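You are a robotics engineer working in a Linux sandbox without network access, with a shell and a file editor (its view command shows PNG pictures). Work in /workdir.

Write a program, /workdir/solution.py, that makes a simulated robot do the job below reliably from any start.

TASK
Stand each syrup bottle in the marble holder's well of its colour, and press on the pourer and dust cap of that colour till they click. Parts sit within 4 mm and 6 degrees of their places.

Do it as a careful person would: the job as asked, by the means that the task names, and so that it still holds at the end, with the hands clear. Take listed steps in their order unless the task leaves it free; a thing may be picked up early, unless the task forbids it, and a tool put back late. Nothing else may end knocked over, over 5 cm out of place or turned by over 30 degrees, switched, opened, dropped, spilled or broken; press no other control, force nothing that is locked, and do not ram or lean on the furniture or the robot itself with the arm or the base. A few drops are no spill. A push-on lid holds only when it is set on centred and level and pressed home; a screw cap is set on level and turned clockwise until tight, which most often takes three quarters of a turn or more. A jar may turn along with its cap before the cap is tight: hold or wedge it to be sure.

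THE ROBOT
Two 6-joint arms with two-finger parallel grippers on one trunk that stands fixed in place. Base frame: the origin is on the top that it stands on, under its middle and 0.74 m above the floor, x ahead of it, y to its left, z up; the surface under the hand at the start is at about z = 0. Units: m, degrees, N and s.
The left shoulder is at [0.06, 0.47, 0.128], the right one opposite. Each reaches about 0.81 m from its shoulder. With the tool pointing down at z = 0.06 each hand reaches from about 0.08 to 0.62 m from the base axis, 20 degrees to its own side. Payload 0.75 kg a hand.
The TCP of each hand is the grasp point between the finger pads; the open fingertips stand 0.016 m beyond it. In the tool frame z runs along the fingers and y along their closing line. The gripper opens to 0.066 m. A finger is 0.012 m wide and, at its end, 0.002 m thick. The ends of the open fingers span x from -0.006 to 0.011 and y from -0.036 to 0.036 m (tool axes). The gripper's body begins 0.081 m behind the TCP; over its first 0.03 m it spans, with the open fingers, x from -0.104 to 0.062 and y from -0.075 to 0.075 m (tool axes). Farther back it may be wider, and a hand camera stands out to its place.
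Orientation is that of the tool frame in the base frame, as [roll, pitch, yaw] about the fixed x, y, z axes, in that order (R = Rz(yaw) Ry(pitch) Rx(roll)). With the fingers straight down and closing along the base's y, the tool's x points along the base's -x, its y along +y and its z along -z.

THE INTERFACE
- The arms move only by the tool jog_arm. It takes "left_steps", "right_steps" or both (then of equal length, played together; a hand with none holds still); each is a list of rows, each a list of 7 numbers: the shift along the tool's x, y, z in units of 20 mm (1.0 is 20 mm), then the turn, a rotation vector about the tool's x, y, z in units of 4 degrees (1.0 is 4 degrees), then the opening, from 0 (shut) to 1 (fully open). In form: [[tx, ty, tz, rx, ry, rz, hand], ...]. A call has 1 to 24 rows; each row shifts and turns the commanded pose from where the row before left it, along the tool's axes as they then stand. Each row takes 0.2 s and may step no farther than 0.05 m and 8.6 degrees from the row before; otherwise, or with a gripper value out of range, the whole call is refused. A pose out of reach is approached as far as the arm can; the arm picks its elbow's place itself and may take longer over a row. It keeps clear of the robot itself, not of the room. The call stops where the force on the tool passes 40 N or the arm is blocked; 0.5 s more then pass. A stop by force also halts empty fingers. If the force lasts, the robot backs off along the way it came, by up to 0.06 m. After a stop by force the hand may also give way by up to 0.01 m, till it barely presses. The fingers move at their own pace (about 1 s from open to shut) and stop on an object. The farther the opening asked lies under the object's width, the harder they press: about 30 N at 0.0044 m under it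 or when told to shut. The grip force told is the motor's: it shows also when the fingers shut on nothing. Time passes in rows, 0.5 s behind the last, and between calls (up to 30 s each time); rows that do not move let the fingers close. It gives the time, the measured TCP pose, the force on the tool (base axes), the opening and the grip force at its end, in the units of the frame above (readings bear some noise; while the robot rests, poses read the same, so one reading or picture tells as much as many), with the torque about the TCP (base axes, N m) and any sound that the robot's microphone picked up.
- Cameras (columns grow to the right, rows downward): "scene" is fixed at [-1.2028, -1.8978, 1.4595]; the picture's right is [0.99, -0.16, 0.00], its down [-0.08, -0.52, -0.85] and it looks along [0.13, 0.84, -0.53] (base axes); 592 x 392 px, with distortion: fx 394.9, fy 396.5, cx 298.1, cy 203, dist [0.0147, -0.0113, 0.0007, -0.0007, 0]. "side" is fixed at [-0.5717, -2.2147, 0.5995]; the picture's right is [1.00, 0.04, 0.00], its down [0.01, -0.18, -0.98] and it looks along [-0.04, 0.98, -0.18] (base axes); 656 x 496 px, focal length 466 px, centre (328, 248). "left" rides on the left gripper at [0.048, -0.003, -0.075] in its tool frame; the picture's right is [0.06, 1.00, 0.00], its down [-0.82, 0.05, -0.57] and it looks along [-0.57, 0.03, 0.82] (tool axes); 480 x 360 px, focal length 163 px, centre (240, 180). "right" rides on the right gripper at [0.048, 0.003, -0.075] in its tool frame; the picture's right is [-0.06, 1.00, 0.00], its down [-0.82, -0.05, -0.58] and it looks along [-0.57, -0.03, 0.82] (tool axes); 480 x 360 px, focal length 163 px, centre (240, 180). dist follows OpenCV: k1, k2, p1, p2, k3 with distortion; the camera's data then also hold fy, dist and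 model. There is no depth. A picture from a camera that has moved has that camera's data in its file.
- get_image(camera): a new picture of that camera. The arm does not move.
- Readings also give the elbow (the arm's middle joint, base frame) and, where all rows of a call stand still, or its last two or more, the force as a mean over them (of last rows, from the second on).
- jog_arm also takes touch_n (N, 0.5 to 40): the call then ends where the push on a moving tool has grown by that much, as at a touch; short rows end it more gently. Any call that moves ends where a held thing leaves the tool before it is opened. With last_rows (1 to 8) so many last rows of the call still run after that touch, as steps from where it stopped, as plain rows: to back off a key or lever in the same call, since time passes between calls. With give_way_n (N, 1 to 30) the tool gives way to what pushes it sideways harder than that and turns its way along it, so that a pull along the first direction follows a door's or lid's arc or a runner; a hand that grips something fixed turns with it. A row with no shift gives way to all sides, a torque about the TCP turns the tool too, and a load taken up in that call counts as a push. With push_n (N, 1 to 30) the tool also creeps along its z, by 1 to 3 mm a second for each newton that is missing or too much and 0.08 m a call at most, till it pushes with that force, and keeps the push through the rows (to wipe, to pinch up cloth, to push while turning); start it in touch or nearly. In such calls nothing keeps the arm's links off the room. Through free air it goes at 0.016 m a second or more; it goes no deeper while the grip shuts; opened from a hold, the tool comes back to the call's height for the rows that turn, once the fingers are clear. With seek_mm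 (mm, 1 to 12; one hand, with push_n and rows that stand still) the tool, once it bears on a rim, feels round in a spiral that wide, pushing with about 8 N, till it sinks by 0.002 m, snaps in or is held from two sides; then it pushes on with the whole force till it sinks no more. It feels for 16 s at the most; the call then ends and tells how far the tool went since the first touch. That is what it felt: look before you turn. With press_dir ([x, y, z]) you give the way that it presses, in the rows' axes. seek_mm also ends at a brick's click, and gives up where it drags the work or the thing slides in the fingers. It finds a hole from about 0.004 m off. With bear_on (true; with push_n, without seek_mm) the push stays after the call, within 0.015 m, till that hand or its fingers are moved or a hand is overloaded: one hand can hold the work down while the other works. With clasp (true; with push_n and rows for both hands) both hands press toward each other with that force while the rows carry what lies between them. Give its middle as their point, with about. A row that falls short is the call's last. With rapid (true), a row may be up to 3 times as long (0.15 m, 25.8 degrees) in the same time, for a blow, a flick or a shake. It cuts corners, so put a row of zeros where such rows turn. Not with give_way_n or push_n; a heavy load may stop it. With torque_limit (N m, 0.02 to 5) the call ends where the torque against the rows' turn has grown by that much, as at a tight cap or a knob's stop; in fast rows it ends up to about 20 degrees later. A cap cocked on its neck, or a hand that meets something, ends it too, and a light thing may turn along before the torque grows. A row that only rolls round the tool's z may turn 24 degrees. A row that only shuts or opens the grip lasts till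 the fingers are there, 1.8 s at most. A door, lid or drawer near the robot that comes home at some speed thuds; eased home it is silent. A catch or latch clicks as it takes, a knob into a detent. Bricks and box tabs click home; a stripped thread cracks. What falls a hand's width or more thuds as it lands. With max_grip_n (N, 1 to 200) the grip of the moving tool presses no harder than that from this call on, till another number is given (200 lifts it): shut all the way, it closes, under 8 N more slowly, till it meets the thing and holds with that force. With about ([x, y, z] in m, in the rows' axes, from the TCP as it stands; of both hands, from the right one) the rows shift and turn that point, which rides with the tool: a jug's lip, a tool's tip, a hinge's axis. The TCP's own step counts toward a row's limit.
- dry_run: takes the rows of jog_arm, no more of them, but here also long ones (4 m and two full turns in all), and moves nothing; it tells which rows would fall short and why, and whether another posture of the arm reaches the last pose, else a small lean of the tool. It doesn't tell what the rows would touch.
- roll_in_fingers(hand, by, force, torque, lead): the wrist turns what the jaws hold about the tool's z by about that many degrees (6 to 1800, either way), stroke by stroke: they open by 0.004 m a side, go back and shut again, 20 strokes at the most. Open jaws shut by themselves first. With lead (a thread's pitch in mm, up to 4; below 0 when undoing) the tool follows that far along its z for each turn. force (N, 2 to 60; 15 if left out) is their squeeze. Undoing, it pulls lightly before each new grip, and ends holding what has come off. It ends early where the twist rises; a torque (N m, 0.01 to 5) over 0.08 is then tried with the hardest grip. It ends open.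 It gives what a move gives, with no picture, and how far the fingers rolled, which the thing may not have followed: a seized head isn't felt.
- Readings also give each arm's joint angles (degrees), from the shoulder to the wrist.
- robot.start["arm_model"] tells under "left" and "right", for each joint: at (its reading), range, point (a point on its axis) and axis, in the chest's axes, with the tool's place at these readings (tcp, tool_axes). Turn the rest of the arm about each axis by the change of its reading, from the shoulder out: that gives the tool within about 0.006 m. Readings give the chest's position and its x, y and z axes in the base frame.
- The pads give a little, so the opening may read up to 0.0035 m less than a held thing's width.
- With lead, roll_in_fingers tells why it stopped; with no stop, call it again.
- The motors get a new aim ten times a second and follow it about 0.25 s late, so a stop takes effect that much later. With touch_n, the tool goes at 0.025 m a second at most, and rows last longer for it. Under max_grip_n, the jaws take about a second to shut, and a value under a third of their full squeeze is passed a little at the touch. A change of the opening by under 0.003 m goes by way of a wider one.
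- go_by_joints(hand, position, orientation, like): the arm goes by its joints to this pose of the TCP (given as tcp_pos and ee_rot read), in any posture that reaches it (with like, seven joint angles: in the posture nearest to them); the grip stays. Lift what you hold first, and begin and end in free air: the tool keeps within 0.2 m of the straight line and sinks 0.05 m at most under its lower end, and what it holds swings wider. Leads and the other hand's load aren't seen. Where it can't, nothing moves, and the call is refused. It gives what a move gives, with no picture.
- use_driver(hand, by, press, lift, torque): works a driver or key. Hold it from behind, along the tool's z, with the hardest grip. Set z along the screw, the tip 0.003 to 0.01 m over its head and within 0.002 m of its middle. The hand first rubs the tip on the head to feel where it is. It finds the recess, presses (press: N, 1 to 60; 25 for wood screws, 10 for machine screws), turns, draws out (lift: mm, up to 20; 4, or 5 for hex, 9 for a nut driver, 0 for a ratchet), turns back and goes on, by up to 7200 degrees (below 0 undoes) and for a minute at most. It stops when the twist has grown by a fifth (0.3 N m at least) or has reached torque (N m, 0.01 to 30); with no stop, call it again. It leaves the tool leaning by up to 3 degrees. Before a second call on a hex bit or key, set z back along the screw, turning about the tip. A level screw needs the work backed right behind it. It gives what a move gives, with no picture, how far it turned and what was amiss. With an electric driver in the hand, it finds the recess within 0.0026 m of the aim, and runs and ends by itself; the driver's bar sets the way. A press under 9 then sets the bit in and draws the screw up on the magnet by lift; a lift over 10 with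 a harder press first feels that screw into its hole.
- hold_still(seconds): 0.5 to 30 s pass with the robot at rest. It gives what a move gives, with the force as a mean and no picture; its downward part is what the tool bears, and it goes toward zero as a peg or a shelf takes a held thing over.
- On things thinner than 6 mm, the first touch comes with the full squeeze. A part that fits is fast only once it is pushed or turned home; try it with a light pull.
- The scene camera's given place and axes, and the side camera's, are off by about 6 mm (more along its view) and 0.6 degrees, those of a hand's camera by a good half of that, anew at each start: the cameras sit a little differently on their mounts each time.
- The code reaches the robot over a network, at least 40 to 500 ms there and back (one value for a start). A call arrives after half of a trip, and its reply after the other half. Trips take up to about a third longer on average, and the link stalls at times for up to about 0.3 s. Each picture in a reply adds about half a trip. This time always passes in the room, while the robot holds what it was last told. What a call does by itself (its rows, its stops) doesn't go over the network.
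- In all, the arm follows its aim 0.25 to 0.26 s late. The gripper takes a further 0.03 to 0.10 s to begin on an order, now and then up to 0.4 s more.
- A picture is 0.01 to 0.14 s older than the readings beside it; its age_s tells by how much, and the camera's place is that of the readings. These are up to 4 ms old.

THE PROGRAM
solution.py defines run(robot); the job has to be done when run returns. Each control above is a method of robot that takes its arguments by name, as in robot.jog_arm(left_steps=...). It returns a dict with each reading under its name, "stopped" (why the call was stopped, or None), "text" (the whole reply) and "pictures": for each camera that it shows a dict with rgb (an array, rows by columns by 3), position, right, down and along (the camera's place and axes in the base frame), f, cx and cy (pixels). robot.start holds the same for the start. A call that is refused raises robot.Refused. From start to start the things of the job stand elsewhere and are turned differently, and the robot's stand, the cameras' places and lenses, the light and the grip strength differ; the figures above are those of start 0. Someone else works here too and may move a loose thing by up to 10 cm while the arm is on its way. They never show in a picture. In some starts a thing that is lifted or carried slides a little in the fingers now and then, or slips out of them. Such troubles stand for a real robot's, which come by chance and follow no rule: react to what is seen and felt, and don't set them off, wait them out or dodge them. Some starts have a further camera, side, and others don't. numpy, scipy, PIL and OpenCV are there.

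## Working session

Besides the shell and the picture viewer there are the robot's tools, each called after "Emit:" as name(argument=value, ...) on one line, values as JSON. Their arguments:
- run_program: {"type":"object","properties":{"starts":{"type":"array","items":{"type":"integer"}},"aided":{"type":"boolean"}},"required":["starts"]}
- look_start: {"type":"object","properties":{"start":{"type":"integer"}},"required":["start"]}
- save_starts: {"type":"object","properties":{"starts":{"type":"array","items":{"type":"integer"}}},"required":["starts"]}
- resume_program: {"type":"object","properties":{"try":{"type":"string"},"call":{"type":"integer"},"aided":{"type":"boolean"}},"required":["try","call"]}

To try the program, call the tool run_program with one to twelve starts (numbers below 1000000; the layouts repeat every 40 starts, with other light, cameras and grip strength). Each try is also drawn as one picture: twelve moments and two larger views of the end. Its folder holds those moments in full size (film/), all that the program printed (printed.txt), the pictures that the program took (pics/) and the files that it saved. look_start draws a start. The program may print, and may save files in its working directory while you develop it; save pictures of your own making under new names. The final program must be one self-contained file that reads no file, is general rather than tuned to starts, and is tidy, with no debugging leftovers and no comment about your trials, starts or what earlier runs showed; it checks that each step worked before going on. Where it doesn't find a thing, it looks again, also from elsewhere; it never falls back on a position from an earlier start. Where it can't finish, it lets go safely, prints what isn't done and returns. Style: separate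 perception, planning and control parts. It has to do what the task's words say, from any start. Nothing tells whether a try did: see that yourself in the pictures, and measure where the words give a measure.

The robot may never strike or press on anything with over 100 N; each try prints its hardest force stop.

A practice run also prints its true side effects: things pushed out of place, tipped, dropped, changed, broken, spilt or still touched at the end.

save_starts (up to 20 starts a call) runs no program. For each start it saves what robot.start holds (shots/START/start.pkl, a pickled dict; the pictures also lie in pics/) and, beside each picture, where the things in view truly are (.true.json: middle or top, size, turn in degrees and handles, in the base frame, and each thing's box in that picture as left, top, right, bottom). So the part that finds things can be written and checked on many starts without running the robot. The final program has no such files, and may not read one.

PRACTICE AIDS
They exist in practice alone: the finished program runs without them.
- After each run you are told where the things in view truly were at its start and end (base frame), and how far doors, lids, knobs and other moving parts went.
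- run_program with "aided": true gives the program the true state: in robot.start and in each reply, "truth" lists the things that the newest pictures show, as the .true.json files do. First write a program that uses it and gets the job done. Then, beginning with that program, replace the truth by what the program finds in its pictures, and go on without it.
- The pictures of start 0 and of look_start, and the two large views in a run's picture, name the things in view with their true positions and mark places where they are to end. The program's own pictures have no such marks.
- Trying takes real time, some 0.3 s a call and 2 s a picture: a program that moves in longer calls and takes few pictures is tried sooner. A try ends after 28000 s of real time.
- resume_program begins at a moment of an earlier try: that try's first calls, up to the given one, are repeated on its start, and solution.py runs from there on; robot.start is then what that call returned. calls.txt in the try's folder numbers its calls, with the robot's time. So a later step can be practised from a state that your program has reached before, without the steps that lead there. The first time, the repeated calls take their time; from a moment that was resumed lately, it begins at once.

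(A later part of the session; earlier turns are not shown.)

```bash
cd /workdir && cat src/d_scene.py
```

```text
# ---- the scene: where the holder, the furniture and the parts are ----

def drum_distance(points, low, high, radius):
    """Signed distances from a cylinder about the z axis."""
    x, y, z = np.moveaxis(points, -1, 0)
    out, up = np.hypot(x, y) - radius, np.maximum(low - z, z - high)
    return np.hypot(np.maximum(out, 0), np.maximum(up, 0)) + np.minimum(np.maximum(out, up), 0)


def box_distance(points, at, size):
    """Signed distances from a box that stands on the z = 0 of its pose."""
    beyond = abs(carry(inverse(at), points) - UP * size[2] / 2) - np.asarray(size) / 2
    return norm(np.maximum(beyond, 0)) + np.minimum(beyond.max(axis=-1), 0)


class TableMap:
    """What the pictures show at each spot of the table."""

    CELL, LOW, HIGH = 0.005, np.array([-0.2, -0.8]), np.array([0.85, 0.8])

    def __init__(self, pictures):
        x, y = np.meshgrid(*(np.arange(a, b, self.CELL) for a, b in zip(self.LOW, self.HIGH)), indexing="ij")
        self.spots = np.dstack([x, y, 0 * x])
        self.floor, self.raised = (self.shares(pictures, height) for height in (0, STAND_SIZE[2]))

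    def shares(self, pictures, height):
        """The share of the views in which each spot at this height shows as wood, white or dark."""
        views = []
        for picture in pictures:
            camera = picture.camera
            seen = carry(inverse(camera), self.spots + UP * height)
            pixels = picture.pixels(seen)
            clear = picture.sample(cv2.dilate(picture.hand(), np.ones((9, 9))), pixels, outside=1) == 0
            clear &= (seen[..., 2] > 0.02) & (norm(seen) < 2.5 * camera[2, 3])
            views.append(np.where(clear, picture.sample(picture.classes, pixels), 255))
        count = np.maximum((np.array(views) != 255).sum(axis=0), 1)
        return {name: (np.array(views) == CLASS[name]).sum(axis=0) / count for name in ("wood", "white", "dark")}

    def bare(self, margin):
        """The spots with nothing but table round them."""
        wood = (self.floor["wood"] > 0.4).astype(np.uint8)
        return self.spots[cv2.distanceTransform(wood, cv2.DIST_L2, 3) * self.CELL > margin]

    def rectangle(self, evidence, size, headings, open_back=False):
        """The pose at which a rectangle best covers the evidence while its border avoids it."""
        reach = int(norm(size[:2]) / 2 / self.CELL) + 6
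        offsets = self.CELL * np.dstack(np.meshgrid(*[np.arange(-reach, reach + 1)] * 2, indexing="ij"))
        best = (0.35, None)
        for heading in headings:
            local = offsets @ turn(2, heading)[:2, :2]
            beyond = (abs(local) - size[:2] / 2).max(axis=-1)
            kernel = np.clip(-beyond / self.CELL * 2, -1, 1) * (beyond < 0.015) * np.where(beyond > -0.015, 1, 0.4)
            kernel *= local[..., 1] < 0 if open_back else 1
            score = cv2.filter2D(evidence.astype(np.float32), -1, kernel / abs(kernel).sum(),
                                 borderType=cv2.BORDER_CONSTANT)
            if score.max() > best[0]:
                best = (score.max(), pose(self.spots.reshape(-1, 3)[score.argmax()], turn(2, heading)))
        return best[1]

    def stand(self):
        wood = np.maximum(self.floor["wood"], self.raised["wood"])
        evidence = np.clip(self.raised["dark"] - 3 * wood - 2 * self.raised["white"], -1, 1)
        return self.rectangle(evidence, STAND_SIZE, np.arange(0, 180, 2) * DEG)

    def leaflet(self):
        evidence = np.clip(np.minimum(2 * self.floor["white"], 1) - 3 * self.floor["wood"], -1, 1)
        return self.rectangle(evidence, LEAFLET_SIZE, np.arange(-130, -50, 1.5) * DEG, open_back=True)


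@dataclass
class Candidate:
    shape: Shape
    pose: np.ndarray
    score: float
    pictures: list  # those that show it best

    def meets(self, other):
        return norm((carry(self.pose, self.shape.heart) - carry(other.pose, other.shape.heart))[:2]) < 0.025


class Scene:
    def __init__(self):
        self.holder = self.stand = self.leaflet = self.table = None
        self.parts = []
        for colour in COLOURS:
            stack = [Part(shape, colour) for shape in SHAPES]
            for base, top in zip(stack, stack[1:]):
                base.top, top.base = top, base
            self.parts += stack

    def map_table(self, pictures):
        self.table = TableMap(pictures)
        stand, leaflet = self.table.stand(), self.table.leaflet()
        self.stand = self.stand if stand is None else stand
        self.leaflet = self.leaflet if leaflet is None else leaflet

    def place_holder(self, at):
        self.holder = at
        self.restack()

    def restack(self):
        """Let the parts that are done go along with what bears them."""
        for part in self.parts:
            if part.done:
                part.pose = self.home(part) if part.in_place else None

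    def home(self, part):
        """The pose in which a part is to end."""
        well = carry(self.holder, well_middle(part.colour) * [1, 1, 0])
        return pose(well + UP * sum(below.shape.seat for below in part.stack))

    def blocks(self):
        """The poses and sizes of the things that parts may stand on."""
        return [(at, size) for at, size in ((self.holder, HOLDER_SIZE), (self.stand, STAND_SIZE)) if at is not None]

    def placed(self, but=()):
        return [part for part in self.parts if part.pose is not None and part not in but]

    def holder_mask(self, picture, holder):
        """A mask of what hides the holder if it stands at a pose."""
        mask = picture.hand()
        for part in self.placed():
            if part.pose[2, 3] + part.shape.height > HOLDER_SIZE[2] + 0.005:
                picture.paint_shape(mask, part.shape, holder @ inverse(self.holder) @ part.pose if part.done else part.pose)
        return mask

    def view(self, picture, point, but=()):
        """A picture with its camera's pose and a mask of what may hide a point from it."""
        camera, mask = picture.camera, picture.hand()
        eye = camera[:3, 3]
        for part in self.placed(but):
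            if norm(carry(part.pose, UP * part.shape.height / 2) - eye) < norm(point - eye):
                picture.paint_shape(mask, part.shape, part.pose)
        for at, size in self.blocks():
            if box_distance(np.linspace(eye, point, 60), at, size).min() < -0.003:
                picture.paint(mask, carry(inverse(camera) @ at, corners(size)))
        return picture, camera, mask

    def colour_view(self, picture, part):
        """A picture with its camera's pose and a mask of what else may show the part's colour."""
        camera, mask = picture.camera, picture.hand()
        for other in self.placed(but=[part]):
            if other.colour == part.colour:
                picture.paint_shape(mask, other.shape, other.pose)
        x, y = np.diag([LABEL_SIZE[0] + 0.004, LABEL_SIZE[1] + 0.012, 0])[:2] / 2
        label = label_middle(part.colour) + np.array([x + y, x - y, y - x, -x - y])
        picture.paint(mask, carry(inverse(camera) @ self.holder, np.vstack([label, label[1::2] * [1, 1, 0]])))
        if self.leaflet is not None:
            u, v = np.meshgrid(np.linspace(-0.5, 0.5, 9), np.linspace(0.03, 1, 9))
            face = np.dstack([u * LEAFLET_SIZE[0], v * LEAFLET_SETBACK - LEAFLET_SIZE[1] / 2, v * LEAFLET_SIZE[2]])
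            picture.paint(mask, carry(inverse(camera) @ self.leaflet, face.reshape(-1, 3)))
        return picture, camera, cv2.dilate(mask, np.ones((3, 3)))

    def supports(self, spot, play=0.012):
        """The heights at which a thing may rest at a spot."""
        heights = [0.0]
        for at, size in self.blocks():
            beyond = (abs(carry(inverse(at), spot)[:2]) - size[:2] / 2).max()
            if beyond < play:
                heights = [size[2]] + (heights if beyond > -play else [])
        return heights

    def guesses(self, part, views):
        """The poses of a part that the patches of its colour suggest, the likeliest first."""
        shape, found = part.shape, []
        upright, lying = [np.eye(3)], list(level_axis(np.arange(0, 360, 36) * DEG))
        patches = [(view, pixels) for view in views for pixels in view[0].blobs(part.colour, 10, view[2])]
        for (view, pixels), height, attitudes in itertools.product(
                sorted(patches, key=lambda p: -len(p[1])), (0.0, STAND_SIZE[2], HOLDER_SIZE[2]), (upright, lying)):
            picture, camera, _ = view
            heart = picture.on_plane(pixels.mean(axis=0), height + (shape.radius if attitudes is lying else shape.heart[2]))
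            area = len(pixels) * (carry(inverse(camera), heart)[2] / picture.focal) ** 2
            known = any(score > 0.55 and norm(heart - spot) < 0.004 and kind is attitudes for score, _, spot, kind in found)
            if (not known and height in self.supports(heart) and 0.7 < area / shape.radius ** 2 < 16
                    and (heart[:2] > TableMap.LOW).all() and (heart[:2] < TableMap.HIGH).all()):
                poses = [shape.about(heart, attitude) for attitude in attitudes]
                found.append(max(((likeness(*view, part, at)[0], at, heart, attitudes) for at in poses), key=lambda g: g[0]))
        return [at for score, at, _, _ in sorted(found, key=lambda g: -g[0])[:16] if score > 0.3]

    def candidates(self, part, pictures):
        """The ways in which the pictures agree that a part may rest, the likeliest first."""
        views, found = [self.colour_view(picture, part) for picture in pictures], []
        for guise in [part] + ([replace(part, shape=SUNK_CAP)] if part.shape is CAP and part.attempts else []):
            for at in self.guesses(guise, views):
                if guise is part or not lies(at) and abs(at[2, 3] - STAND_SIZE[2]) < 0.001:
                    scores, weights = np.array([likeness(*view, guise, at) for view in views]).T
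                    best = [pictures[i] for i in np.argsort(-scores * weights)[:3] if weights[i] > 0]
                    found.append(Candidate(guise.shape, at, weights @ (scores - 0.35) * (0.85 if lies(at) else 1), best))
        return sorted((c for c in found if c.score > 0.12), key=lambda c: -c.score)

    def refine(self, part, candidates):
        """Give a part the shape and pose of that candidate for one spot which its edges bear out best."""
        candidates = [replace(c, pose=at) for c in candidates for at in c.shape.both_ways(c.pose)]
        fits = [self.measure(replace(part, shape=c.shape), c.pictures, c.pose, upward=0.002, reaches=(3, 2, 1.5))
                for c in candidates]
        best, fit = max(zip(candidates, fits), key=lambda pair: pair[0].score * max(pair[1].quality, 0.3))
        part.shape, part.pose = best.shape, fit.pose if fit.quality > 0.45 else best.pose

    def measure(self, part, pictures, guess, sideways=0.008, upward=0.003, reaches=(6, 4, 3, 2, 1.5)):
        """Fit a resting part to its edges in the pictures.

        A first picture leaves the distance open, so with several the fit begins all along its ray.
        """
        guess = part.shape.at_rest(guess)
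        spread = np.r_[sideways, sideways, upward, np.array([0.7, 0.7, 20] if lies(guess) else [0.02] * 3) * DEG]
        heart = carry(guess, part.shape.heart)
        views = [self.view(picture, heart, but=[part]) for picture in pictures]
        start = guess
        if len(views) > 1:
            ray = unit(heart - views[0][1][:3, 3])
            start = max((fit_outline(views, outline_of(part), guess, spread, (4, 2), shifted(guess, ray * step))
                         for step in np.arange(-4, 5) * upward), key=lambda fit: fit.matched).pose
            reaches = (2, 1.5)
        return fit_outline(views, outline_of(part), guess, spread, reaches, start)

    def measure_holder(self, pictures):
        views = [(picture, picture.camera, self.holder_mask(picture, self.holder)) for picture in pictures]
        return fit_outline(views, lambda eye: HOLDER_OUTLINE, self.holder, [0.004] * 3 + [0.7 * DEG] * 3, (4, 3, 2, 1.5))

    def shows_home(self, part, pictures, doubt=0):
        """Whether the nearest of the pictures show a part in its place, with `doubt` edge points to spare."""
        home = self.home(part)
        nearest = sorted(pictures, key=lambda picture: norm((picture.camera - home)[:3, 3]))[:4]
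        fits = [self.measure(part, [picture], home, 0.003, 0.002) for picture in nearest]
        matched = sum(fit.matched for fit in fits if norm((fit.pose - home)[:3, 3]) < 0.008)
        return matched - doubt > max(15, 0.45 * sum(fit.expected for fit in fits))

    def confirms(self, part, pictures):
        """Whether the pictures leave no doubt that a part is where it was last seen."""
        if part.pose is None:
            return False
        scores, weights = np.array([likeness(*self.colour_view(p, part), part, part.pose) for p in pictures]).T
        return weights @ (scores - 0.35) >= 0

    def recognise(self, part, picture):
        """The pose of a part in a near picture: about where it was last seen, or else anywhere; or None."""
        shape, view = part.shape, self.colour_view(picture, part)
        heart = carry(part.pose, shape.heart)
        spots = [heart] + [picture.on_plane(pixels.mean(axis=0), heart[2]) for pixels in picture.blobs(part.colour, 10, view[2])]

        def rated(guesses):
            for fit in (self.measure(part, [picture], at) for guess in guesses for at in shape.both_ways(guess)):
                score, weight = likeness(*view, part, fit.pose, 0.001)
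                if fit.matched > 12 and (weight < 0.5 and norm(carry(fit.pose, shape.heart) - heart) < 0.008
                                         or score > (0.15 if shape is BOTTLE else 0.5)):
                    yield fit.matched / (fit.expected + 10), fit.pose

        found = list(rated([shifted(part.pose, spot - heart) for spot in spots if norm(spot - heart) < 0.02]))
        if all(quality < 0.64 for quality, _ in found):
            found += [(quality - 0.08, at) for quality, at in rated(self.guesses(part, [view]))]
        return max([(0.47, None)] + found, key=lambda rating: rating[0])[1]

    def find(self, parts, pictures):
        """Give poses to as many of the parts as the pictures show, each patch to one part only."""
        def worth(choice):
            chosen = [c for c in choice if c]
            clash = any(a.meets(b) for a, b in itertools.combinations(chosen, 2))
            return -1 if clash else sum(np.sqrt(c.score) for c in chosen)

        for part in parts:
            part.shape, part.pose = part.shape.whole, None
        for part in parts:
            if (part.base is None or part.base.in_place) and self.shows_home(part, pictures, doubt=12):
                part.pose = self.home(part)
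        for colour in COLOURS:
            rivals = [part for part in parts if part.colour == colour and part.pose is None]
            options = [self.candidates(part, pictures) for part in rivals]
            choices = max(itertools.product(*(candidates + [None] for candidates in options)), key=worth)
            for part, candidates, choice in zip(rivals, options, choices):
                if choice:
                    self.refine(part, [c for c in candidates if c.meets(choice) and c.score <= choice.score][:3])

    def reconsider(self, top, pictures):
        """Of a part and those that bear it, the lowest that shows up away from its place is to be done again."""
        for part in top.stack:
            if not self.shows_home(part, pictures):
                part.done = False
                self.restack()
                self.find([part], pictures)
                if part.pose is not None and not self.near_home(part):
                    return
                part.shape, part.done = part.shape.whole, True
                self.restack()

    def near_home(self, part):
        """Whether a part was found so near its place that it must be there."""
        miss = (part.pose - self.home(part))[:3, 3]
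        return norm(miss) < 0.012 if part.shape is BOTTLE else norm(miss[:2]) < 0.03
```

```bash
cd /workdir && cat src/e_plan.py
```

```text
# ======================================================================================
# PLANNING: which arm takes a part, how it holds it, and the way there
# ======================================================================================

PAD = np.array([0.003, 0.0, 0.009])  # where the pads bear, in the tool frame
FINGER_ROOM = 0.026                  # how much wider than a part the fingers open,
TIGHT_ROOM = 0.011                   # and how much where it is hemmed in
HOVER = 0.032                        # how far over its goal the hand steadies itself
COMPLIANCE = 1 / np.array([55.0, 200.0, 180.0, 13.0, 38.0, 10.0])  # of each joint, in radians per N m
TILTS = np.array([-135, -120, -105, -90, -72, -55, -45, -35, -10, 0, 10, 18, 26, 34, 42, 50, 58, 74, 90, 105, 120, 135]) * DEG
YAWS = np.arange(0, 360, 12) * DEG
ROLLS = np.array([0, 10, -10, 20, -20, 180, 190, 170, 200, 160]) * DEG  # about the axis of a part that lies


def surface(low, high, spacing):
    """Points on the faces of a box."""
    points = np.array(list(itertools.product(*(np.linspace(a, b, max(2, round((b - a) / spacing) + 1))
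                                               for a, b in zip(low, high)))))
    return points[((points == low) | (points == high)).any(axis=1)]


FINGER = np.vstack([np.linspace(a, b, 8) for a, b in (
    ([0.009, 0.001, 0.016], [0.022, 0.024, -0.04]), ([-0.002, 0.001, 0.016], [-0.022, 0.024, -0.045]),
    ([0.009, 0.0, 0.016], [0.02, 0.002, -0.04]), ([-0.002, 0.0, 0.016], [-0.021, 0.004, -0.045]))]
    + [surface([-0.022, 0.004, -0.075], [0.028, 0.028, -0.052], 0.024)])
PALM = np.vstack([surface([-0.025, -0.075, -0.12], [0.025, 0.075, -0.081], 0.019),
                  surface([-0.104, -0.023, -0.14], [-0.04, 0.023, -0.081], 0.021),
                  surface([0.04, -0.023, -0.125], [0.064, 0.023, -0.073], 0.021)])
LIMB_RADIUS = 0.045
KEEP_OUT = (0.0, 0.095, 0.117)  # the drum round an arm's foot that the robot does not let the hand into


def limb_points(arm, q):
    """Points along the middle of the hand, the forearm and the upper arm."""
    elbow, wrist, _, tool = arm.links(q)
    return np.stack([a + share * (b - a) for a, b, shares in (
        (wrist, tool[..., :3, 3], (0, 0.15, 0.3)), (wrist, elbow, np.arange(1, 9) / 8),
        (elbow, arm.shoulder, (0.15, 0.3, 0.45))) for share in shares], axis=-2)


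def grip_poses(shape, tilts=TILTS):
    """For each tilt in the hand: the tool's pose in the frame of a part that it holds."""
    matrix = turn(1, np.pi - tilts)
    return pose(UP * shape.hold - matrix @ PAD, matrix)


def spins(at):
    """The poses, turned about its axis, in which a resting part may be gripped across their y."""
    if lies(at):
        return rolled(at, np.cross(UP, at[:3, 2])) @ pose([0, 0, 0], turn(2, ROLLS))
    return at @ pose([0, 0, 0], turn(2, YAWS))


def aligned(tool, grip, goal):
    """The pose nearest to `tool` at which a part, held at `grip`, has its foot and axis at a goal's."""
    axis = tool[:3, :3] @ grip[:3, 2]
    swing = np.cross(axis, goal[:3, 2])
    matrix = rotation(unit(swing) * np.arctan2(norm(swing), axis @ goal[:3, 2])) @ tool[:3, :3]
    return pose(goal[:3, 3] - matrix @ grip[:3, 3], matrix)


def lookout(tool):
    """The pose from which a goal is looked at before the hand goes down to it."""
    return shifted(tool, 0.066 * UP - 0.035 * tool[..., :3, 2])


def parting(part, home):
    """How far the fingers open to let go of a part. A thin-walled cap that was pressed on may cling to one."""
    return FULL_OPENING if home and part.shape is CAP else part.shape.width + FINGER_ROOM


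def raising(at):
    """The poses of a fallen bottle that is raised over the rim of its foot, to stand where it lay."""
    leans = np.linspace(90, 0, 19) * DEG
    attitudes = turn(2, np.arctan2(at[1, 2], at[0, 2])) @ turn(1, leans)
    dragged = 2 * BOTTLE.radius * np.minimum((90 * DEG - leans) / (60 * DEG), 1)
    rims = at[:3, 3] - UP * BOTTLE.radius + np.outer(dragged, at[:3, 2])
    return pose(rims - BOTTLE.radius * attitudes[:, :, 0], attitudes)


def neck_shifts(at):
    """How the neck of a fallen bottle moves while it is raised."""
    necks = carry(raising(at), UP * BOTTLE.hold)
    return necks - necks[0]


def lever(arm, q):
    """How the heights of the elbow, the wrist and the tool change with each joint."""
    elbow, wrist, _, tool = arm.links(np.asarray(q)[..., None, :] + 1e-5 * np.eye(7, 6, -1))
    return [(z[..., 1:] - z[..., :1]) / 1e-5 for z in (elbow[..., 2], wrist[..., 2], tool[..., 2, 3])]


class Obstacles:
    """Signed distances from everything that one arm must not touch."""

    def __init__(self, scene, rig, side, other_joints, but=(), standing_on=None):
        other = other_side(side)
        self.scene, self.floor = scene, 0.0
        self.boxes = scene.blocks()
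        if standing_on is not None:  # the fingers have to come near what the part stands on
            self.floor = -0.01
            self.boxes = [(at, size - 0.01 * UP * (abs(size[2] - standing_on) < 0.008)) for at, size in self.boxes]
        self.drums = [(part.pose, solid[0][0], solid[-1][0], max(0.006, max(r for _, r in solid)))
                      for part in scene.placed(but) for solid in part.shape.solids]
        self.drums += [(np.eye(4), 0, 0.035, 0.056), (np.eye(4), 0, 0.085, 0.042),
                       (pose([0.01, 0, 0.04], turn(1, -12 * DEG)), 0, 0.9, 0.024)]  # the mast
        for arm in rig.arms.values():
            foot = pose(arm.shoulder * [1, 1, 0])
            self.drums += [(foot, 0, 0.025, 0.104), (foot, 0, 0.08, 0.075), (foot, 0, 0.16, 0.055)]
        self.other = np.vstack([limb_points(rig.arms[other], other_joints),
                                carry(rig.tool(other, other_joints), PALM[::12] * [0.6, 0.6, 0.7])])

    def distance(self, points):
        flat = points.reshape(-1, 3)
        nearest = np.minimum(flat[:, 2] - self.floor, cKDTree(self.other).query(flat, distance_upper_bound=0.2)[0] - 0.07)
        for at, size in self.boxes:
            near = flat[:, 2] < size[2] + 0.06
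            nearest[near] = np.minimum(nearest[near], box_distance(flat[near], at, size))
        if self.scene.leaflet is not None:
            face = unit([0, -LEAFLET_SIZE[2], LEAFLET_SETBACK])
            over_face = (carry(inverse(self.scene.leaflet), flat) + [0, LEAFLET_SIZE[1] / 2, 0]) @ face
            nearest = np.minimum(nearest, np.maximum(box_distance(flat, self.scene.leaflet, LEAFLET_SIZE), over_face) - 0.004)
        for at, low, high, radius in self.drums:
            reach = high + radius + 0.06
            near = (abs(flat[:, 0] - at[0, 3]) < reach) & (abs(flat[:, 1] - at[1, 3]) < reach) & (flat[:, 2] < at[2, 3] + reach)
            nearest[near] = np.minimum(nearest[near], drum_distance(carry(inverse(at), flat[near]), low, high, radius))
        return nearest.reshape(points.shape[:-1])


class Reach:
    """What one arm can do among the obstacles, with a given opening and load."""

    def __init__(self, rig, side, obstacles, opening, held=None):
        self.rig, self.side, self.arm, self.obstacles, self.held = rig, side, rig.arms[side], obstacles, held
        finger = FINGER + [0, opening / 2, 0]
        self.points = self.hand = np.vstack([finger, finger * [1, -1, 1], PALM])
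        if held:
            shape, grip = held
            self.points = np.vstack([self.points] + [carry(grip, rings(np.vstack([solid, np.mean(solid[:2], axis=0)]), 10))
                                                     for solid in shape.solids])

    def clearance(self, q):
        hand = self.obstacles.distance(carry(self.rig.tool(self.side, q), self.points))
        limbs = self.obstacles.distance(limb_points(self.arm, q)) - LIMB_RADIUS
        foot = drum_distance(carry(self.arm.tool(q), self.hand) - self.arm.shoulder * [1, 1, 0], *KEEP_OUT)
        return np.concatenate([hand, limbs, foot], axis=-1).min(axis=-1)

    def costs(self, tools, pressing=False):
        """How awkward it is to go down to each tool pose; infinite where it cannot be done."""
        stages = np.stack([tools, shifted(tools, HOVER * UP), shifted(tools, 0.055 * UP), lookout(tools)])
        q = self.rig.joints(self.side, stages)
        slack = self.arm.slack(q).min(axis=0)
        usable = (slack > 0) & (abs(q - q[0]).max(axis=(0, 2)) < 50 * DEG)
        cost, q = np.full(len(tools), np.inf), q[:, usable]
        if usable.any():
            room = self.clearance(q[[0, 1, 3]]).min(axis=0)
            arms = lever(self.arm, q[0])[2]
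            bend = norm((COMPLIANCE * arms)[:, 3:]) * 10 / DEG
            cost[usable] = np.where(room < 0.002, np.inf, (
                (np.maximum(0.02 - room, 0) / 0.007) ** 2 + (np.maximum(14 - slack[usable] / DEG, 0) / 10) ** 2
                + (q[0, :, 3] / (90 * DEG)) ** 2 + (q[0, :, 5] / (140 * DEG)) ** 2
                + ((COMPLIANCE * arms ** 2).sum(axis=1) / 0.003) ** 2 + pressing * (bend / 3) ** 2))
        return cost

    def straight(self, start, tool):
        """Joint angles along the straight line from joint angles to a tool pose."""
        here = self.rig.tool(self.side, start)
        step = difference(tool, here)
        return self.rig.joints(self.side, np.array([nudged(here, share * step) for share in np.linspace(0, 1, 9)]))

    def sweep(self, start, goal, level):
        """Joint angles from one posture to another, never lower than the line between their heights."""
        share = np.linspace(0, 1, 33)[:, None]
        q = start + share * (goal - start)
        if not level:
            return q
        tools = self.rig.tool(self.side, q)
        tools[:, 2, 3] = np.linspace(tools[0, 2, 3], tools[-1, 2, 3], len(q))
        if self.held and self.held[0] is BOTTLE:
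            axes = tools[:, :3, :3] @ self.held[1][:3, 2]
            wanted = unit(axes[0] + share * (axes[-1] - axes[0]))
            tools[:, :3, :3] = Rotation.from_rotvec(np.cross(axes, wanted)).as_matrix() @ tools[:, :3, :3]
        return self.rig.joints(self.side, tools)

    def raised(self, q, height):
        """The way up from a posture to a height, drawing in where the arm is too short for it."""
        tool = self.rig.tool(self.side, q)
        inward = unit((self.arm.shoulder - tool[:3, 3]) * [1, 1, 0])
        for drawn in (0, 0.02, 0.05, 0.09):
            way = self.straight(q, shifted(tool, UP * (height - tool[2, 3]) + drawn * inward))
            if self.smooth(way) and self.arm.slack(way[-1]) > min(0, self.arm.slack(q)):
                return way
        return None

    def smooth(self, way):
        """Whether the arm can follow the way; it may be near a limit where the way ends."""
        slack = self.arm.slack(way)
        return slack.min() > min(0, slack[0], slack[-1]) - 1 * DEG and slack.min() > -8 * DEG and (
            abs(np.diff(way, axis=0)).max() < 20 * DEG)

    def passable(self, legs, margin):
        if not all(leg is not None and self.smooth(leg) for leg in legs):
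            return False
        way = np.vstack(legs)
        tools = self.rig.tool(self.side, way)
        if self.held and self.held[0] is BOTTLE:
            upright = (tools[:, 2, :3] @ self.held[1][:3, 2])
            if upright.min() < min(np.cos(15 * DEG), upright[0] - 0.02):
                return False
        room = self.clearance(way)
        ends = [room[i] - 0.003 + 0.25 * norm(tools[:, :3, 3] - tools[i, :3, 3]) for i in (0, -1)]
        return (room > np.minimum(margin, np.minimum(*ends))).all()

    def route(self, start, goal, margin=0.025):
        """The legs of the lowest clear way between two postures, or None."""
        low, high = sorted(self.rig.tool(self.side, np.array([start, goal]))[:, 2, 3])
        for margin, height in itertools.product((margin, margin / 2), np.r_[0, np.arange(low + 0.03, 0.42, 0.03)]):
            up, down = (self.raised(q, height) if self.rig.tool(self.side, q)[2, 3] < height else np.array([q, q])
                        for q in (start, goal))
            for level in (True, False) if up is not None and down is not None else ():
                legs = [up, self.sweep(up[-1], down[-1], level), down[::-1]]
                if self.passable(legs, margin):
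                    return [leg for leg in legs if abs(leg[-1] - leg[0]).max() > 1e-6]
        return None

    def detour(self, start, goal):
        """A route by way of a posture high over the table, or None."""
        tool = self.rig.tool(self.side, start)
        for radius, share, swivel in itertools.product((0.36, 0.46, 0.27), (0.5, 0.0, 1.0), (0, 0.7, -0.7)):
            bearing = start[0] + share * (goal[0] - start[0])
            heading = np.arctan2(-tool[0, 1], tool[1, 1])
            via = self.rig.joints(self.side, pose(
                self.arm.shoulder * [1, 1, 0] + turn(2, bearing) @ [radius, 0, 0.3], turn(2, bearing + swivel - heading) @ tool[:3, :3]))
            if self.arm.slack(via) > 5 * DEG and self.clearance(via) > 0.03:
                first = self.route(start, via)
                second = first and self.route(via, goal)
                if second:
                    return first + second
        return None


@dataclass
class Move:
    """One arm's share in getting a part home: how it takes the part, and where it sets it."""
    part: Part
    side: str
    grasp: np.ndarray
    opening: float
    goal: np.ndarray  # a pose on the table, or None for the part's home
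    cost: float


class Planner:
    RELAY_COST = 7.0

    def __init__(self, scene, rig):
        self.scene, self.rig = scene, rig
        self.rest = {side: self.overlook(side, 0, 0.25, 0.3) for side in SIDES}
        self.failures = []  # tool poses that went badly, to be shunned next time
        self.setbacks = []  # which arm held which part without getting it home
        self.chance = np.random.default_rng(0)

    def reach(self, side, opening, held=None, but=(), standing_on=None):
        """What an arm can do while the other one rests."""
        obstacles = Obstacles(self.scene, self.rig, side, self.rest[other_side(side)], but, standing_on)
        return Reach(self.rig, side, obstacles, opening, held)

    def cheapest(self, side, part, at, grips, opening, pressing=False):
        """For each pose of the tool on a part: the best tool pose with the part resting at `at`, and its cost."""
        support = carry(at, rings(np.vstack(part.shape.solids)))[:, 2].min()
        tools = (spins(at) @ grips[:, None]).reshape(-1, 4, 4)
        askew = abs(tools[:, 2, 1])
        tips = carry(tools, FINGER[[0, 8]])[..., 2].min(axis=1) - askew * opening / 2
        tools = shifted(tools, np.maximum(support + 0.003 - tips, 0)[:, None] * UP)
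        but = part.stack if support > 0.08 else [part]
        cost, usable = np.full(len(tools), np.inf), tools[:, 2, 2] < -np.cos(60 * DEG)
        if usable.any():
            cost[usable] = self.reach(side, opening, but=but, standing_on=support).costs(tools[usable], pressing)
        cost += (askew / 0.12) ** 2
        for failed_side, failed in self.failures:
            if failed_side == side:
                turned = norm((tools - failed)[:, :3, :3].reshape(-1, 9))
                cost += 3.0 * (norm((tools - failed)[:, :3, 3]) < 0.03) * np.exp(-(turned / 0.9) ** 2)
        best = cost.reshape(len(grips), -1).argmin(axis=1) + np.arange(len(grips)) * (len(tools) // len(grips))
        return tools[best], cost[best]

    def grasps(self, side, part, at, opening):
        """For each tilt in the hand: the best tool pose to take a resting part with, and its cost."""
        tools, cost = self.cheapest(side, part, at, grip_poses(part.shape), opening)
        slope = np.arccos(np.clip(-tools[:, 2, 2], -1, 1))
        return tools, np.where(lies(at) | (TILTS > -40 * DEG), cost + (slope / (45 * DEG)) ** 2, np.inf)

    def settings(self, side, part, grips, goal):
        """For each pose of the tool on a part: the best tool pose to set it at a goal or at home, and its cost."""
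        return self.cheapest(side, part, self.scene.home(part) if goal is None else goal, grips,
                             parting(part, goal is None), goal is None and part.shape is not BOTTLE)

    def homing(self, side, part):
        """For each tilt in the hand: the cost of putting a part home, though it may hang a little otherwise."""
        cost, usable = np.full(len(TILTS), np.inf), (TILTS > -20 * DEG) & (TILTS < 60 * DEG)
        best, worst = np.sort([self.settings(side, part, grip_poses(part.shape, TILTS[usable] + play), None)[1]
                               for play in (-3 * DEG, 3 * DEG)], axis=0)
        cost[usable] = np.minimum(worst, best + 2 * self.RELAY_COST)
        cost += self.RELAY_COST * self.setbacks.count((side, part))
        if part.shape is BOTTLE:  # the hand's camera has to see the label to tell how the bottle hangs
            cost += np.maximum(1 - TILTS / (10 * DEG), 0) ** 2
        return cost + ((TILTS - 12 * DEG) / (28 * DEG)) ** 2

    def spots(self, part, near, side, taker):
        """Free spots on the table where one arm may stand a part for another to take it."""
        spots = self.scene.table.bare(0.035)
        spots = spots[(spots[:, 0] > 0.1) & (spots[:, 0] < 0.5)][::7]
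        obstacles = self.reach(side, 0, but=[part]).obstacles
        obstacles.floor = -1
        room = np.minimum(obstacles.distance(spots + 0.02 * UP), obstacles.distance(spots + 0.08 * UP))
        score = (np.maximum(0.085 - room, 0) / 0.03) ** 2 + sum(
            ((norm((spots - self.rig.arms[s].shoulder)[:, :2]) - 0.4) / 0.11) ** 2 for s in (side, taker))
        score += norm(spots - near)
        chosen = []
        for i in np.argsort(score):
            if len(chosen) < 3 and room[i] > 0.04 and all(norm(spots[i] - spot[:3, 3]) > 0.07 for spot in chosen):
                chosen.append(pose(spots[i]))
        return chosen

    def moves(self, part, opening):
        """The ways to move a resting part on: straight home, or to a place on the table that is better."""
        shape = part.shape
        grasps = {side: self.grasps(side, part, part.pose, opening) for side in SIDES}
        homing = {side: self.homing(side, part) for side in SIDES}

        def move(side, cost, goal):
            cost = grasps[side][1] + cost
            return Move(part, side, grasps[side][0][cost.argmin()], opening, goal, cost.min())

        def relay(goal, later):
            onward = (self.grasps(taker, part, goal, shape.width + FINGER_ROOM)[1] + later).min()
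            return move(giver, self.settings(giver, part, grip_poses(shape), goal)[1] + onward + self.RELAY_COST, goal)

        moves = [move(side, homing[side], None) for side in SIDES]
        taker = min(SIDES, key=lambda side: homing[side].min())
        for giver in SIDES:
            if grasps[giver][1].min() + homing[taker].min() + self.RELAY_COST < min(m.cost for m in moves):
                spots = self.spots(part, part.pose[:3, 3], giver, taker)
                moves += [relay(spot, homing[taker]) for spot in spots]
                if lies(part.pose):  # it may have to be turned before it can be stood up
                    later = np.minimum(homing[taker], np.where(abs(TILTS) < 60 * DEG, 2 * self.RELAY_COST, np.inf))
                    moves += [relay(shape.about(spot[:3, 3] + UP * shape.radius, attitude), later)
                              for spot in spots[:2] for attitude in level_axis(np.arange(0, 360, 45) * DEG)]
        return [m for m in moves if np.isfinite(m.cost)]

    def raisings(self, part, opening):
        """The ways to stand a fallen bottle up by its neck."""
        moves = []
        for side in SIDES:
            tools, cost = self.grasps(side, part, part.pose, opening)
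            standing = shifted(tools, neck_shifts(part.pose)[-1])
            cost = cost + self.reach(side, opening, but=[part]).costs(standing) + self.RELAY_COST
            cost[abs(abs(TILTS) - 90 * DEG) > 20 * DEG] = np.inf
            moves.append(Move(part, side, tools[cost.argmin()], opening, raising(part.pose)[-1], cost.min()))
        return [m for m in moves if np.isfinite(m.cost)]

    def plan(self, part):
        """The best next move for a resting part, or None."""
        ways = self.raisings if part.fallen_bottle else self.moves
        moves = ways(part, part.shape.width + FINGER_ROOM)
        if all(move.cost > 4 * self.RELAY_COST for move in moves):
            moves += ways(part, part.shape.width + TIGHT_ROOM)
        return min(moves, key=lambda move: move.cost, default=None)

    def viewpoints(self, side, target, count, seen=(), heights=(0.2, 0.27)):
        """Postures, as unlike each other and those `seen` as may be, that have a target in clear view."""
        rng, arm = self.chance, self.rig.arms[side]
        bearing = np.arctan2(*(target - arm.shoulder)[1::-1])
        turns = turn(2, bearing + rng.uniform(-75, 75, 500) * DEG) @ turn(1, np.pi - rng.uniform(-10, 40, 500) * DEG)
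        cameras = pose([0, 0, 0], turns) @ self.rig.mount(side)
        rays = np.einsum("nij,nj->ni", cameras[:, :3, :3], rng.uniform([-0.4, -0.75, 1], [0.4, -0.35, 1], (500, 3)))
        drop = rng.uniform(*heights, 500) + cameras[:, 2, 3] - target[2]
        q = self.rig.joints(side, pose(target - cameras[:, :3, 3] + rays * (drop / rays[:, 2])[:, None], turns))
        q = q[(arm.slack(q) > 6 * DEG) & (abs(q[:, 0]) < 130 * DEG)]
        q = q[self.reach(side, FULL_OPENING).clearance(q) > 0.04] if len(q) else q
        chosen = []
        while len(chosen) < min(count, len(q)):
            known = list(seen) + chosen
            chosen.append(q[norm(q[:, None] - known).min(axis=1).argmax() if known else norm(q[:, [3, 5]]).argmin()])
        return chosen

    def overlook(self, side, inward, radius, height, tilt=0, swivel=0):
        """A posture over the table, by its bearing from the shoulder toward the other arm, in degrees."""
        way = -DEG if side == "left" else DEG
        place = self.rig.arms[side].shoulder * [1, 1, 0] + turn(2, way * inward) @ [radius, 0, height]
        return self.rig.joints(side, pose(place, turn(2, way * (inward + swivel)) @ turn(1, np.pi - tilt * DEG)))
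```

```bash
cd /workdir && cat src/f_control.py
```

```text
# ======================================================================================
# CONTROL: bringing a soft arm with friction in its joints to where it is wanted
# ======================================================================================

FRICTION = np.array([0.28, 0.6, 0.64, 0.25, 0.23, 0.46]) * DEG  # how far each joint trails its aim
ARM_WEIGHTS = (5.7, 5.7, 1.0)                                   # newtons at the elbow, the wrist and the tool
EASE_IN = (1, 0.7, 0.45, 0.27, 0.15, 0.07, 0.02, 0)             # the share of the way left, row by row
FULL_SQUEEZE, LIGHT_SQUEEZE = 200, 6                            # no limit, and one that lets a bottle pivot


class Mishap(Exception):
    """A step did not go as planned."""


class Arm:
    """One arm. `q` holds its joint readings and `aim` the joint angles that it was last told."""

    def __init__(self, robot, rig, side):
        self.robot, self.rig, self.side, self.model = robot, rig, side, rig.arms[side]
        self.part = self.grip = None     # the part in the fingers and its pose in the tool frame
        self.opening = FULL_OPENING      # as asked for
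        self.squeeze = FULL_SQUEEZE      # the limit on the grip's force
        self.way = np.zeros(6)           # which way each joint last turned
        self.trim = np.zeros(6)          # what the model of sag and friction leaves out just here
        self.sounds = []
        self.read(robot.start)
        self.aim = None

    def read(self, reply):
        attitude = Rotation.from_euler("xyz", reply[f"{self.side}_ee_rot"], degrees=True).as_matrix()
        self.q = self.model.joints(pose(reply[f"{self.side}_tcp_pos"], attitude))
        self.angles, self.width = reply[f"{self.side}_joint angles"], reply[f"{self.side}_grip_width"]
        if reply.get("heard"):
            self.sounds.append(str(reply["heard"]))

    @property
    def tool(self):
        return self.rig.tool(self.side, self.q)

    @property
    def held(self):
        return self.part and (self.part.shape, self.grip)

    @property
    def clicked(self):
        return any("snap" in sound or "click" in sound for sound in self.sounds)

    def look(self):
        picture = self.rig.picture(self.side, self.robot.get_image(camera=self.side)["pictures"][self.side], self.width)
        picture.held = self.held
        return picture

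    def aims(self, q, force=0.0):
        """What to tell the joints so that they come to q while the tool bears down with a force."""
        elbow, wrist, tool = lever(self.model, q)
        load = self.part.shape.weight if self.part else 0.0
        torque = ARM_WEIGHTS[0] * elbow + ARM_WEIGHTS[1] * wrist + (ARM_WEIGHTS[2] + load - force) * tool
        return q + COMPLIANCE * torque + self.way * FRICTION + self.trim

    def take_up(self):
        """If the aim is not known, tell the arm to stay where it is, so that it is known again."""
        if self.aim is not None:
            return
        self.way, self.trim = np.zeros(6), np.zeros(6)
        self.aim = self.aims(self.q)
        tool = self.model.tool(self.aim)
        try:
            self.read(self.robot.go_by_joints(
                hand=self.side, position=tool[:3, 3].tolist(), like=list(self.angles),
                orientation=Rotation.from_matrix(tool[:3, :3]).as_euler("xyz", degrees=True).tolist()))
        except self.robot.Refused:
            self.aim = self.q

    def send(self, aims, **options):
        """Play one row for each aim."""
        tools = self.model.tool(np.vstack([self.aim, aims]))
        steps = [inverse(a) @ b for a, b in zip(tools, tools[1:])]
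        rows = [[*(step[:3, 3] / 0.02).tolist(), *(rotation_vector(step[:3, :3]) / (4 * DEG)).tolist(),
                 self.opening / FULL_OPENING] for step in steps]
        for first in range(0, len(rows), 24):
            try:
                reply = self.robot.jog_arm(**{f"{self.side}_steps": rows[first:first + 24]}, **options)
            except self.robot.Refused as refusal:
                self.aim = None
                raise Mishap(f"a move of the {self.side} arm was refused ({refusal})") from refusal
            self.read(reply)
            if reply["stopped"]:
                self.aim = self.q if "now the measured one" in reply["stopped"] else None
                raise Mishap(f"the {self.side} arm {reply['stopped']}")
            if "out of reach" in reply["text"]:
                self.aim = None
                raise Mishap(f"the {self.side} arm cannot reach that far")
        self.aim = aims[-1]

    def paced(self, aims, stride):
        """Evenly spaced aims along a path from the present aim, eased at both ends."""
        aims = np.vstack([self.aim, aims])
        if np.isnan(aims).any():
            raise Mishap(f"the {self.side} arm cannot reach that far")
        if len(aims) < 9:
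            aims = np.vstack([np.linspace(a, b, 9)[:-1] for a, b in zip(aims, aims[1:])] + [aims[-1]])
        tools = self.model.tool(aims)
        steps = np.array([difference(b, a) for a, b in zip(tools, tools[1:])])
        effort = np.max([norm(steps[:, :3]) / stride, norm(steps[:, 3:]) / (7 * DEG),
                         abs(np.diff(aims, axis=0)).max(axis=1) / (6 * DEG)], axis=0)
        effort = np.r_[0, np.cumsum(effort + 1e-9)]
        pace = np.r_[0.5, np.ones(max(0, int(np.ceil(effort[-1] - 1)))), 0.5]
        marks = np.cumsum(pace) / pace.sum() * effort[-1]
        return np.array([np.interp(marks, effort, joint) for joint in aims.T]).T

    def follow(self, leg, stride=0.035):
        """Go along a path of joint readings, by so much a row."""
        self.take_up()
        turned = leg[-1] - leg[max(0, len(leg) - 4)]
        self.way, self.trim = np.clip(turned / (0.2 * DEG), -1, 1), np.zeros(6)
        self.send(self.paced(self.aims(leg[1:]), stride))
        miss = difference(self.model.tool(self.q), self.model.tool(leg[-1]))
        if norm(miss[:3]) > 0.025 or norm(miss[3:]) > 7 * DEG:
            self.aim = None
            raise Mishap(f"the {self.side} arm fell short")

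    def glide(self, tool, force=0.0, stride=0.008):
        """Go on to a nearby pose, keeping the trim."""
        self.take_up()
        goal = self.rig.joints(self.side, tool)
        if self.model.slack(goal) < -8 * DEG:
            raise Mishap(f"the {self.side} arm cannot reach that far")
        if not force:
            turned = self.rig.joints(self.side, shifted(tool, 0.03 * UP * np.sign(tool[2, 3] - self.tool[2, 3]))) - goal
            self.way = np.where(abs(turned) > 0.1 * DEG, np.sign(turned), self.way)
        here = pose(np.r_[tool[:2, 3], self.tool[2, 3]], tool[:3, :3])
        path = self.rig.joints(self.side, shifted(here, np.outer([0.25, 0.5, 0.75, 1], (tool - here)[:3, 3])))
        aims = self.paced(self.aims(path, force), stride)
        self.send(np.vstack([aims, aims[-1]]))

    def settle(self, tool, tolerance=0.0007):
        """Come to rest at a pose from above, each joint turning the way that it will turn farther down.

        Friction then holds every joint back by the same amount each time, which the trim makes up for.
        """
        goal = self.rig.joints(self.side, tool)
        onward = self.rig.joints(self.side, shifted(tool, -0.025 * UP)) - goal
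        if not self.model.slack(goal) > -8 * DEG or np.isnan(onward).any():
            raise Mishap(f"the {self.side} arm cannot reach that far")
        self.take_up()
        self.way = np.where(abs(onward) > 0.1 * DEG, np.sign(onward), 1.0)
        back = -self.way * np.maximum(abs(onward), 2 * FRICTION + 0.5 * DEG)
        for gain in (1.0, 0.6, 0.5, 0.4, 0.4, 0.4):
            aim = self.aims(goal)
            self.send(np.vstack([self.paced([aim + back], 0.02), aim + np.outer(EASE_IN, back)]))
            miss = difference(self.tool, tool)
            if norm(miss[:2]) < tolerance and abs(miss[2]) < 0.003 and norm(miss[3:]) < 0.5 * DEG:
                return
            self.trim = self.trim + gain * np.clip(goal - self.q, -2 * DEG, 2 * DEG)
        if norm(miss[:2]) > 0.004 or abs(miss[2]) > 0.008:
            raise Mishap(f"the {self.side} arm does not come to its place")

    def lower(self, tool, force):
        """Go straight down toward a pose without pressing much harder than a force. Gives the height left."""
        give = 0.003 + force * (COMPLIANCE * lever(self.model, self.q)[2] ** 2).sum()
        left = self.tool[2, 3] - tool[2, 3]
        while True:
            self.glide(shifted(tool, UP * max(0.0, left - give)), stride=0.004)
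            before, left = left, self.tool[2, 3] - tool[2, 3]
            if before < give or left > before - 0.3 * give:
                break
        if 0.002 < left < 0.6 * give:  # friction alone may hold it up by so much
            self.glide(shifted(tool, -left * UP), stride=0.004)
        return self.tool[2, 3] - tool[2, 3]

    def bear(self, tool, force):
        """Bear straight down, over a pose, on whatever stops the tool. Gives the height left."""
        goal = self.rig.joints(self.side, shifted(tool, UP * (self.tool[2, 3] - tool[2, 3])))
        aims = self.paced([self.aims(goal, force)], 0.006)
        self.send(np.vstack([aims, aims[-1]]))
        return self.tool[2, 3] - tool[2, 3]

    def set_fingers(self, opening, squeeze=FULL_SQUEEZE):
        self.take_up()
        options = {} if squeeze == self.squeeze else {"max_grip_n": squeeze}
        self.opening, self.squeeze = float(np.clip(opening, 0, FULL_OPENING)), squeeze
        self.send([self.aim], **options)

    def let_go(self, opening):
        """Take the load off the fingers, then open them."""
        if self.aim is not None:
            self.part, self.way = None, np.zeros(6)
            self.send(self.paced([self.aims(self.q)], 0.01))
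        self.part = None
        self.set_fingers(opening)

    def rise(self, height):
        """Go straight up, as far as the arm can."""
        tools = shifted(self.tool, np.linspace(0, height, 13)[:, None] * UP)
        slack = self.model.slack(self.rig.joints(self.side, tools))
        steps = np.cumprod(slack > max(min(slack[0], 0) - 1 * DEG, -8 * DEG)).sum()
        if steps > 1:
            self.glide(tools[steps - 1], stride=0.012)
```

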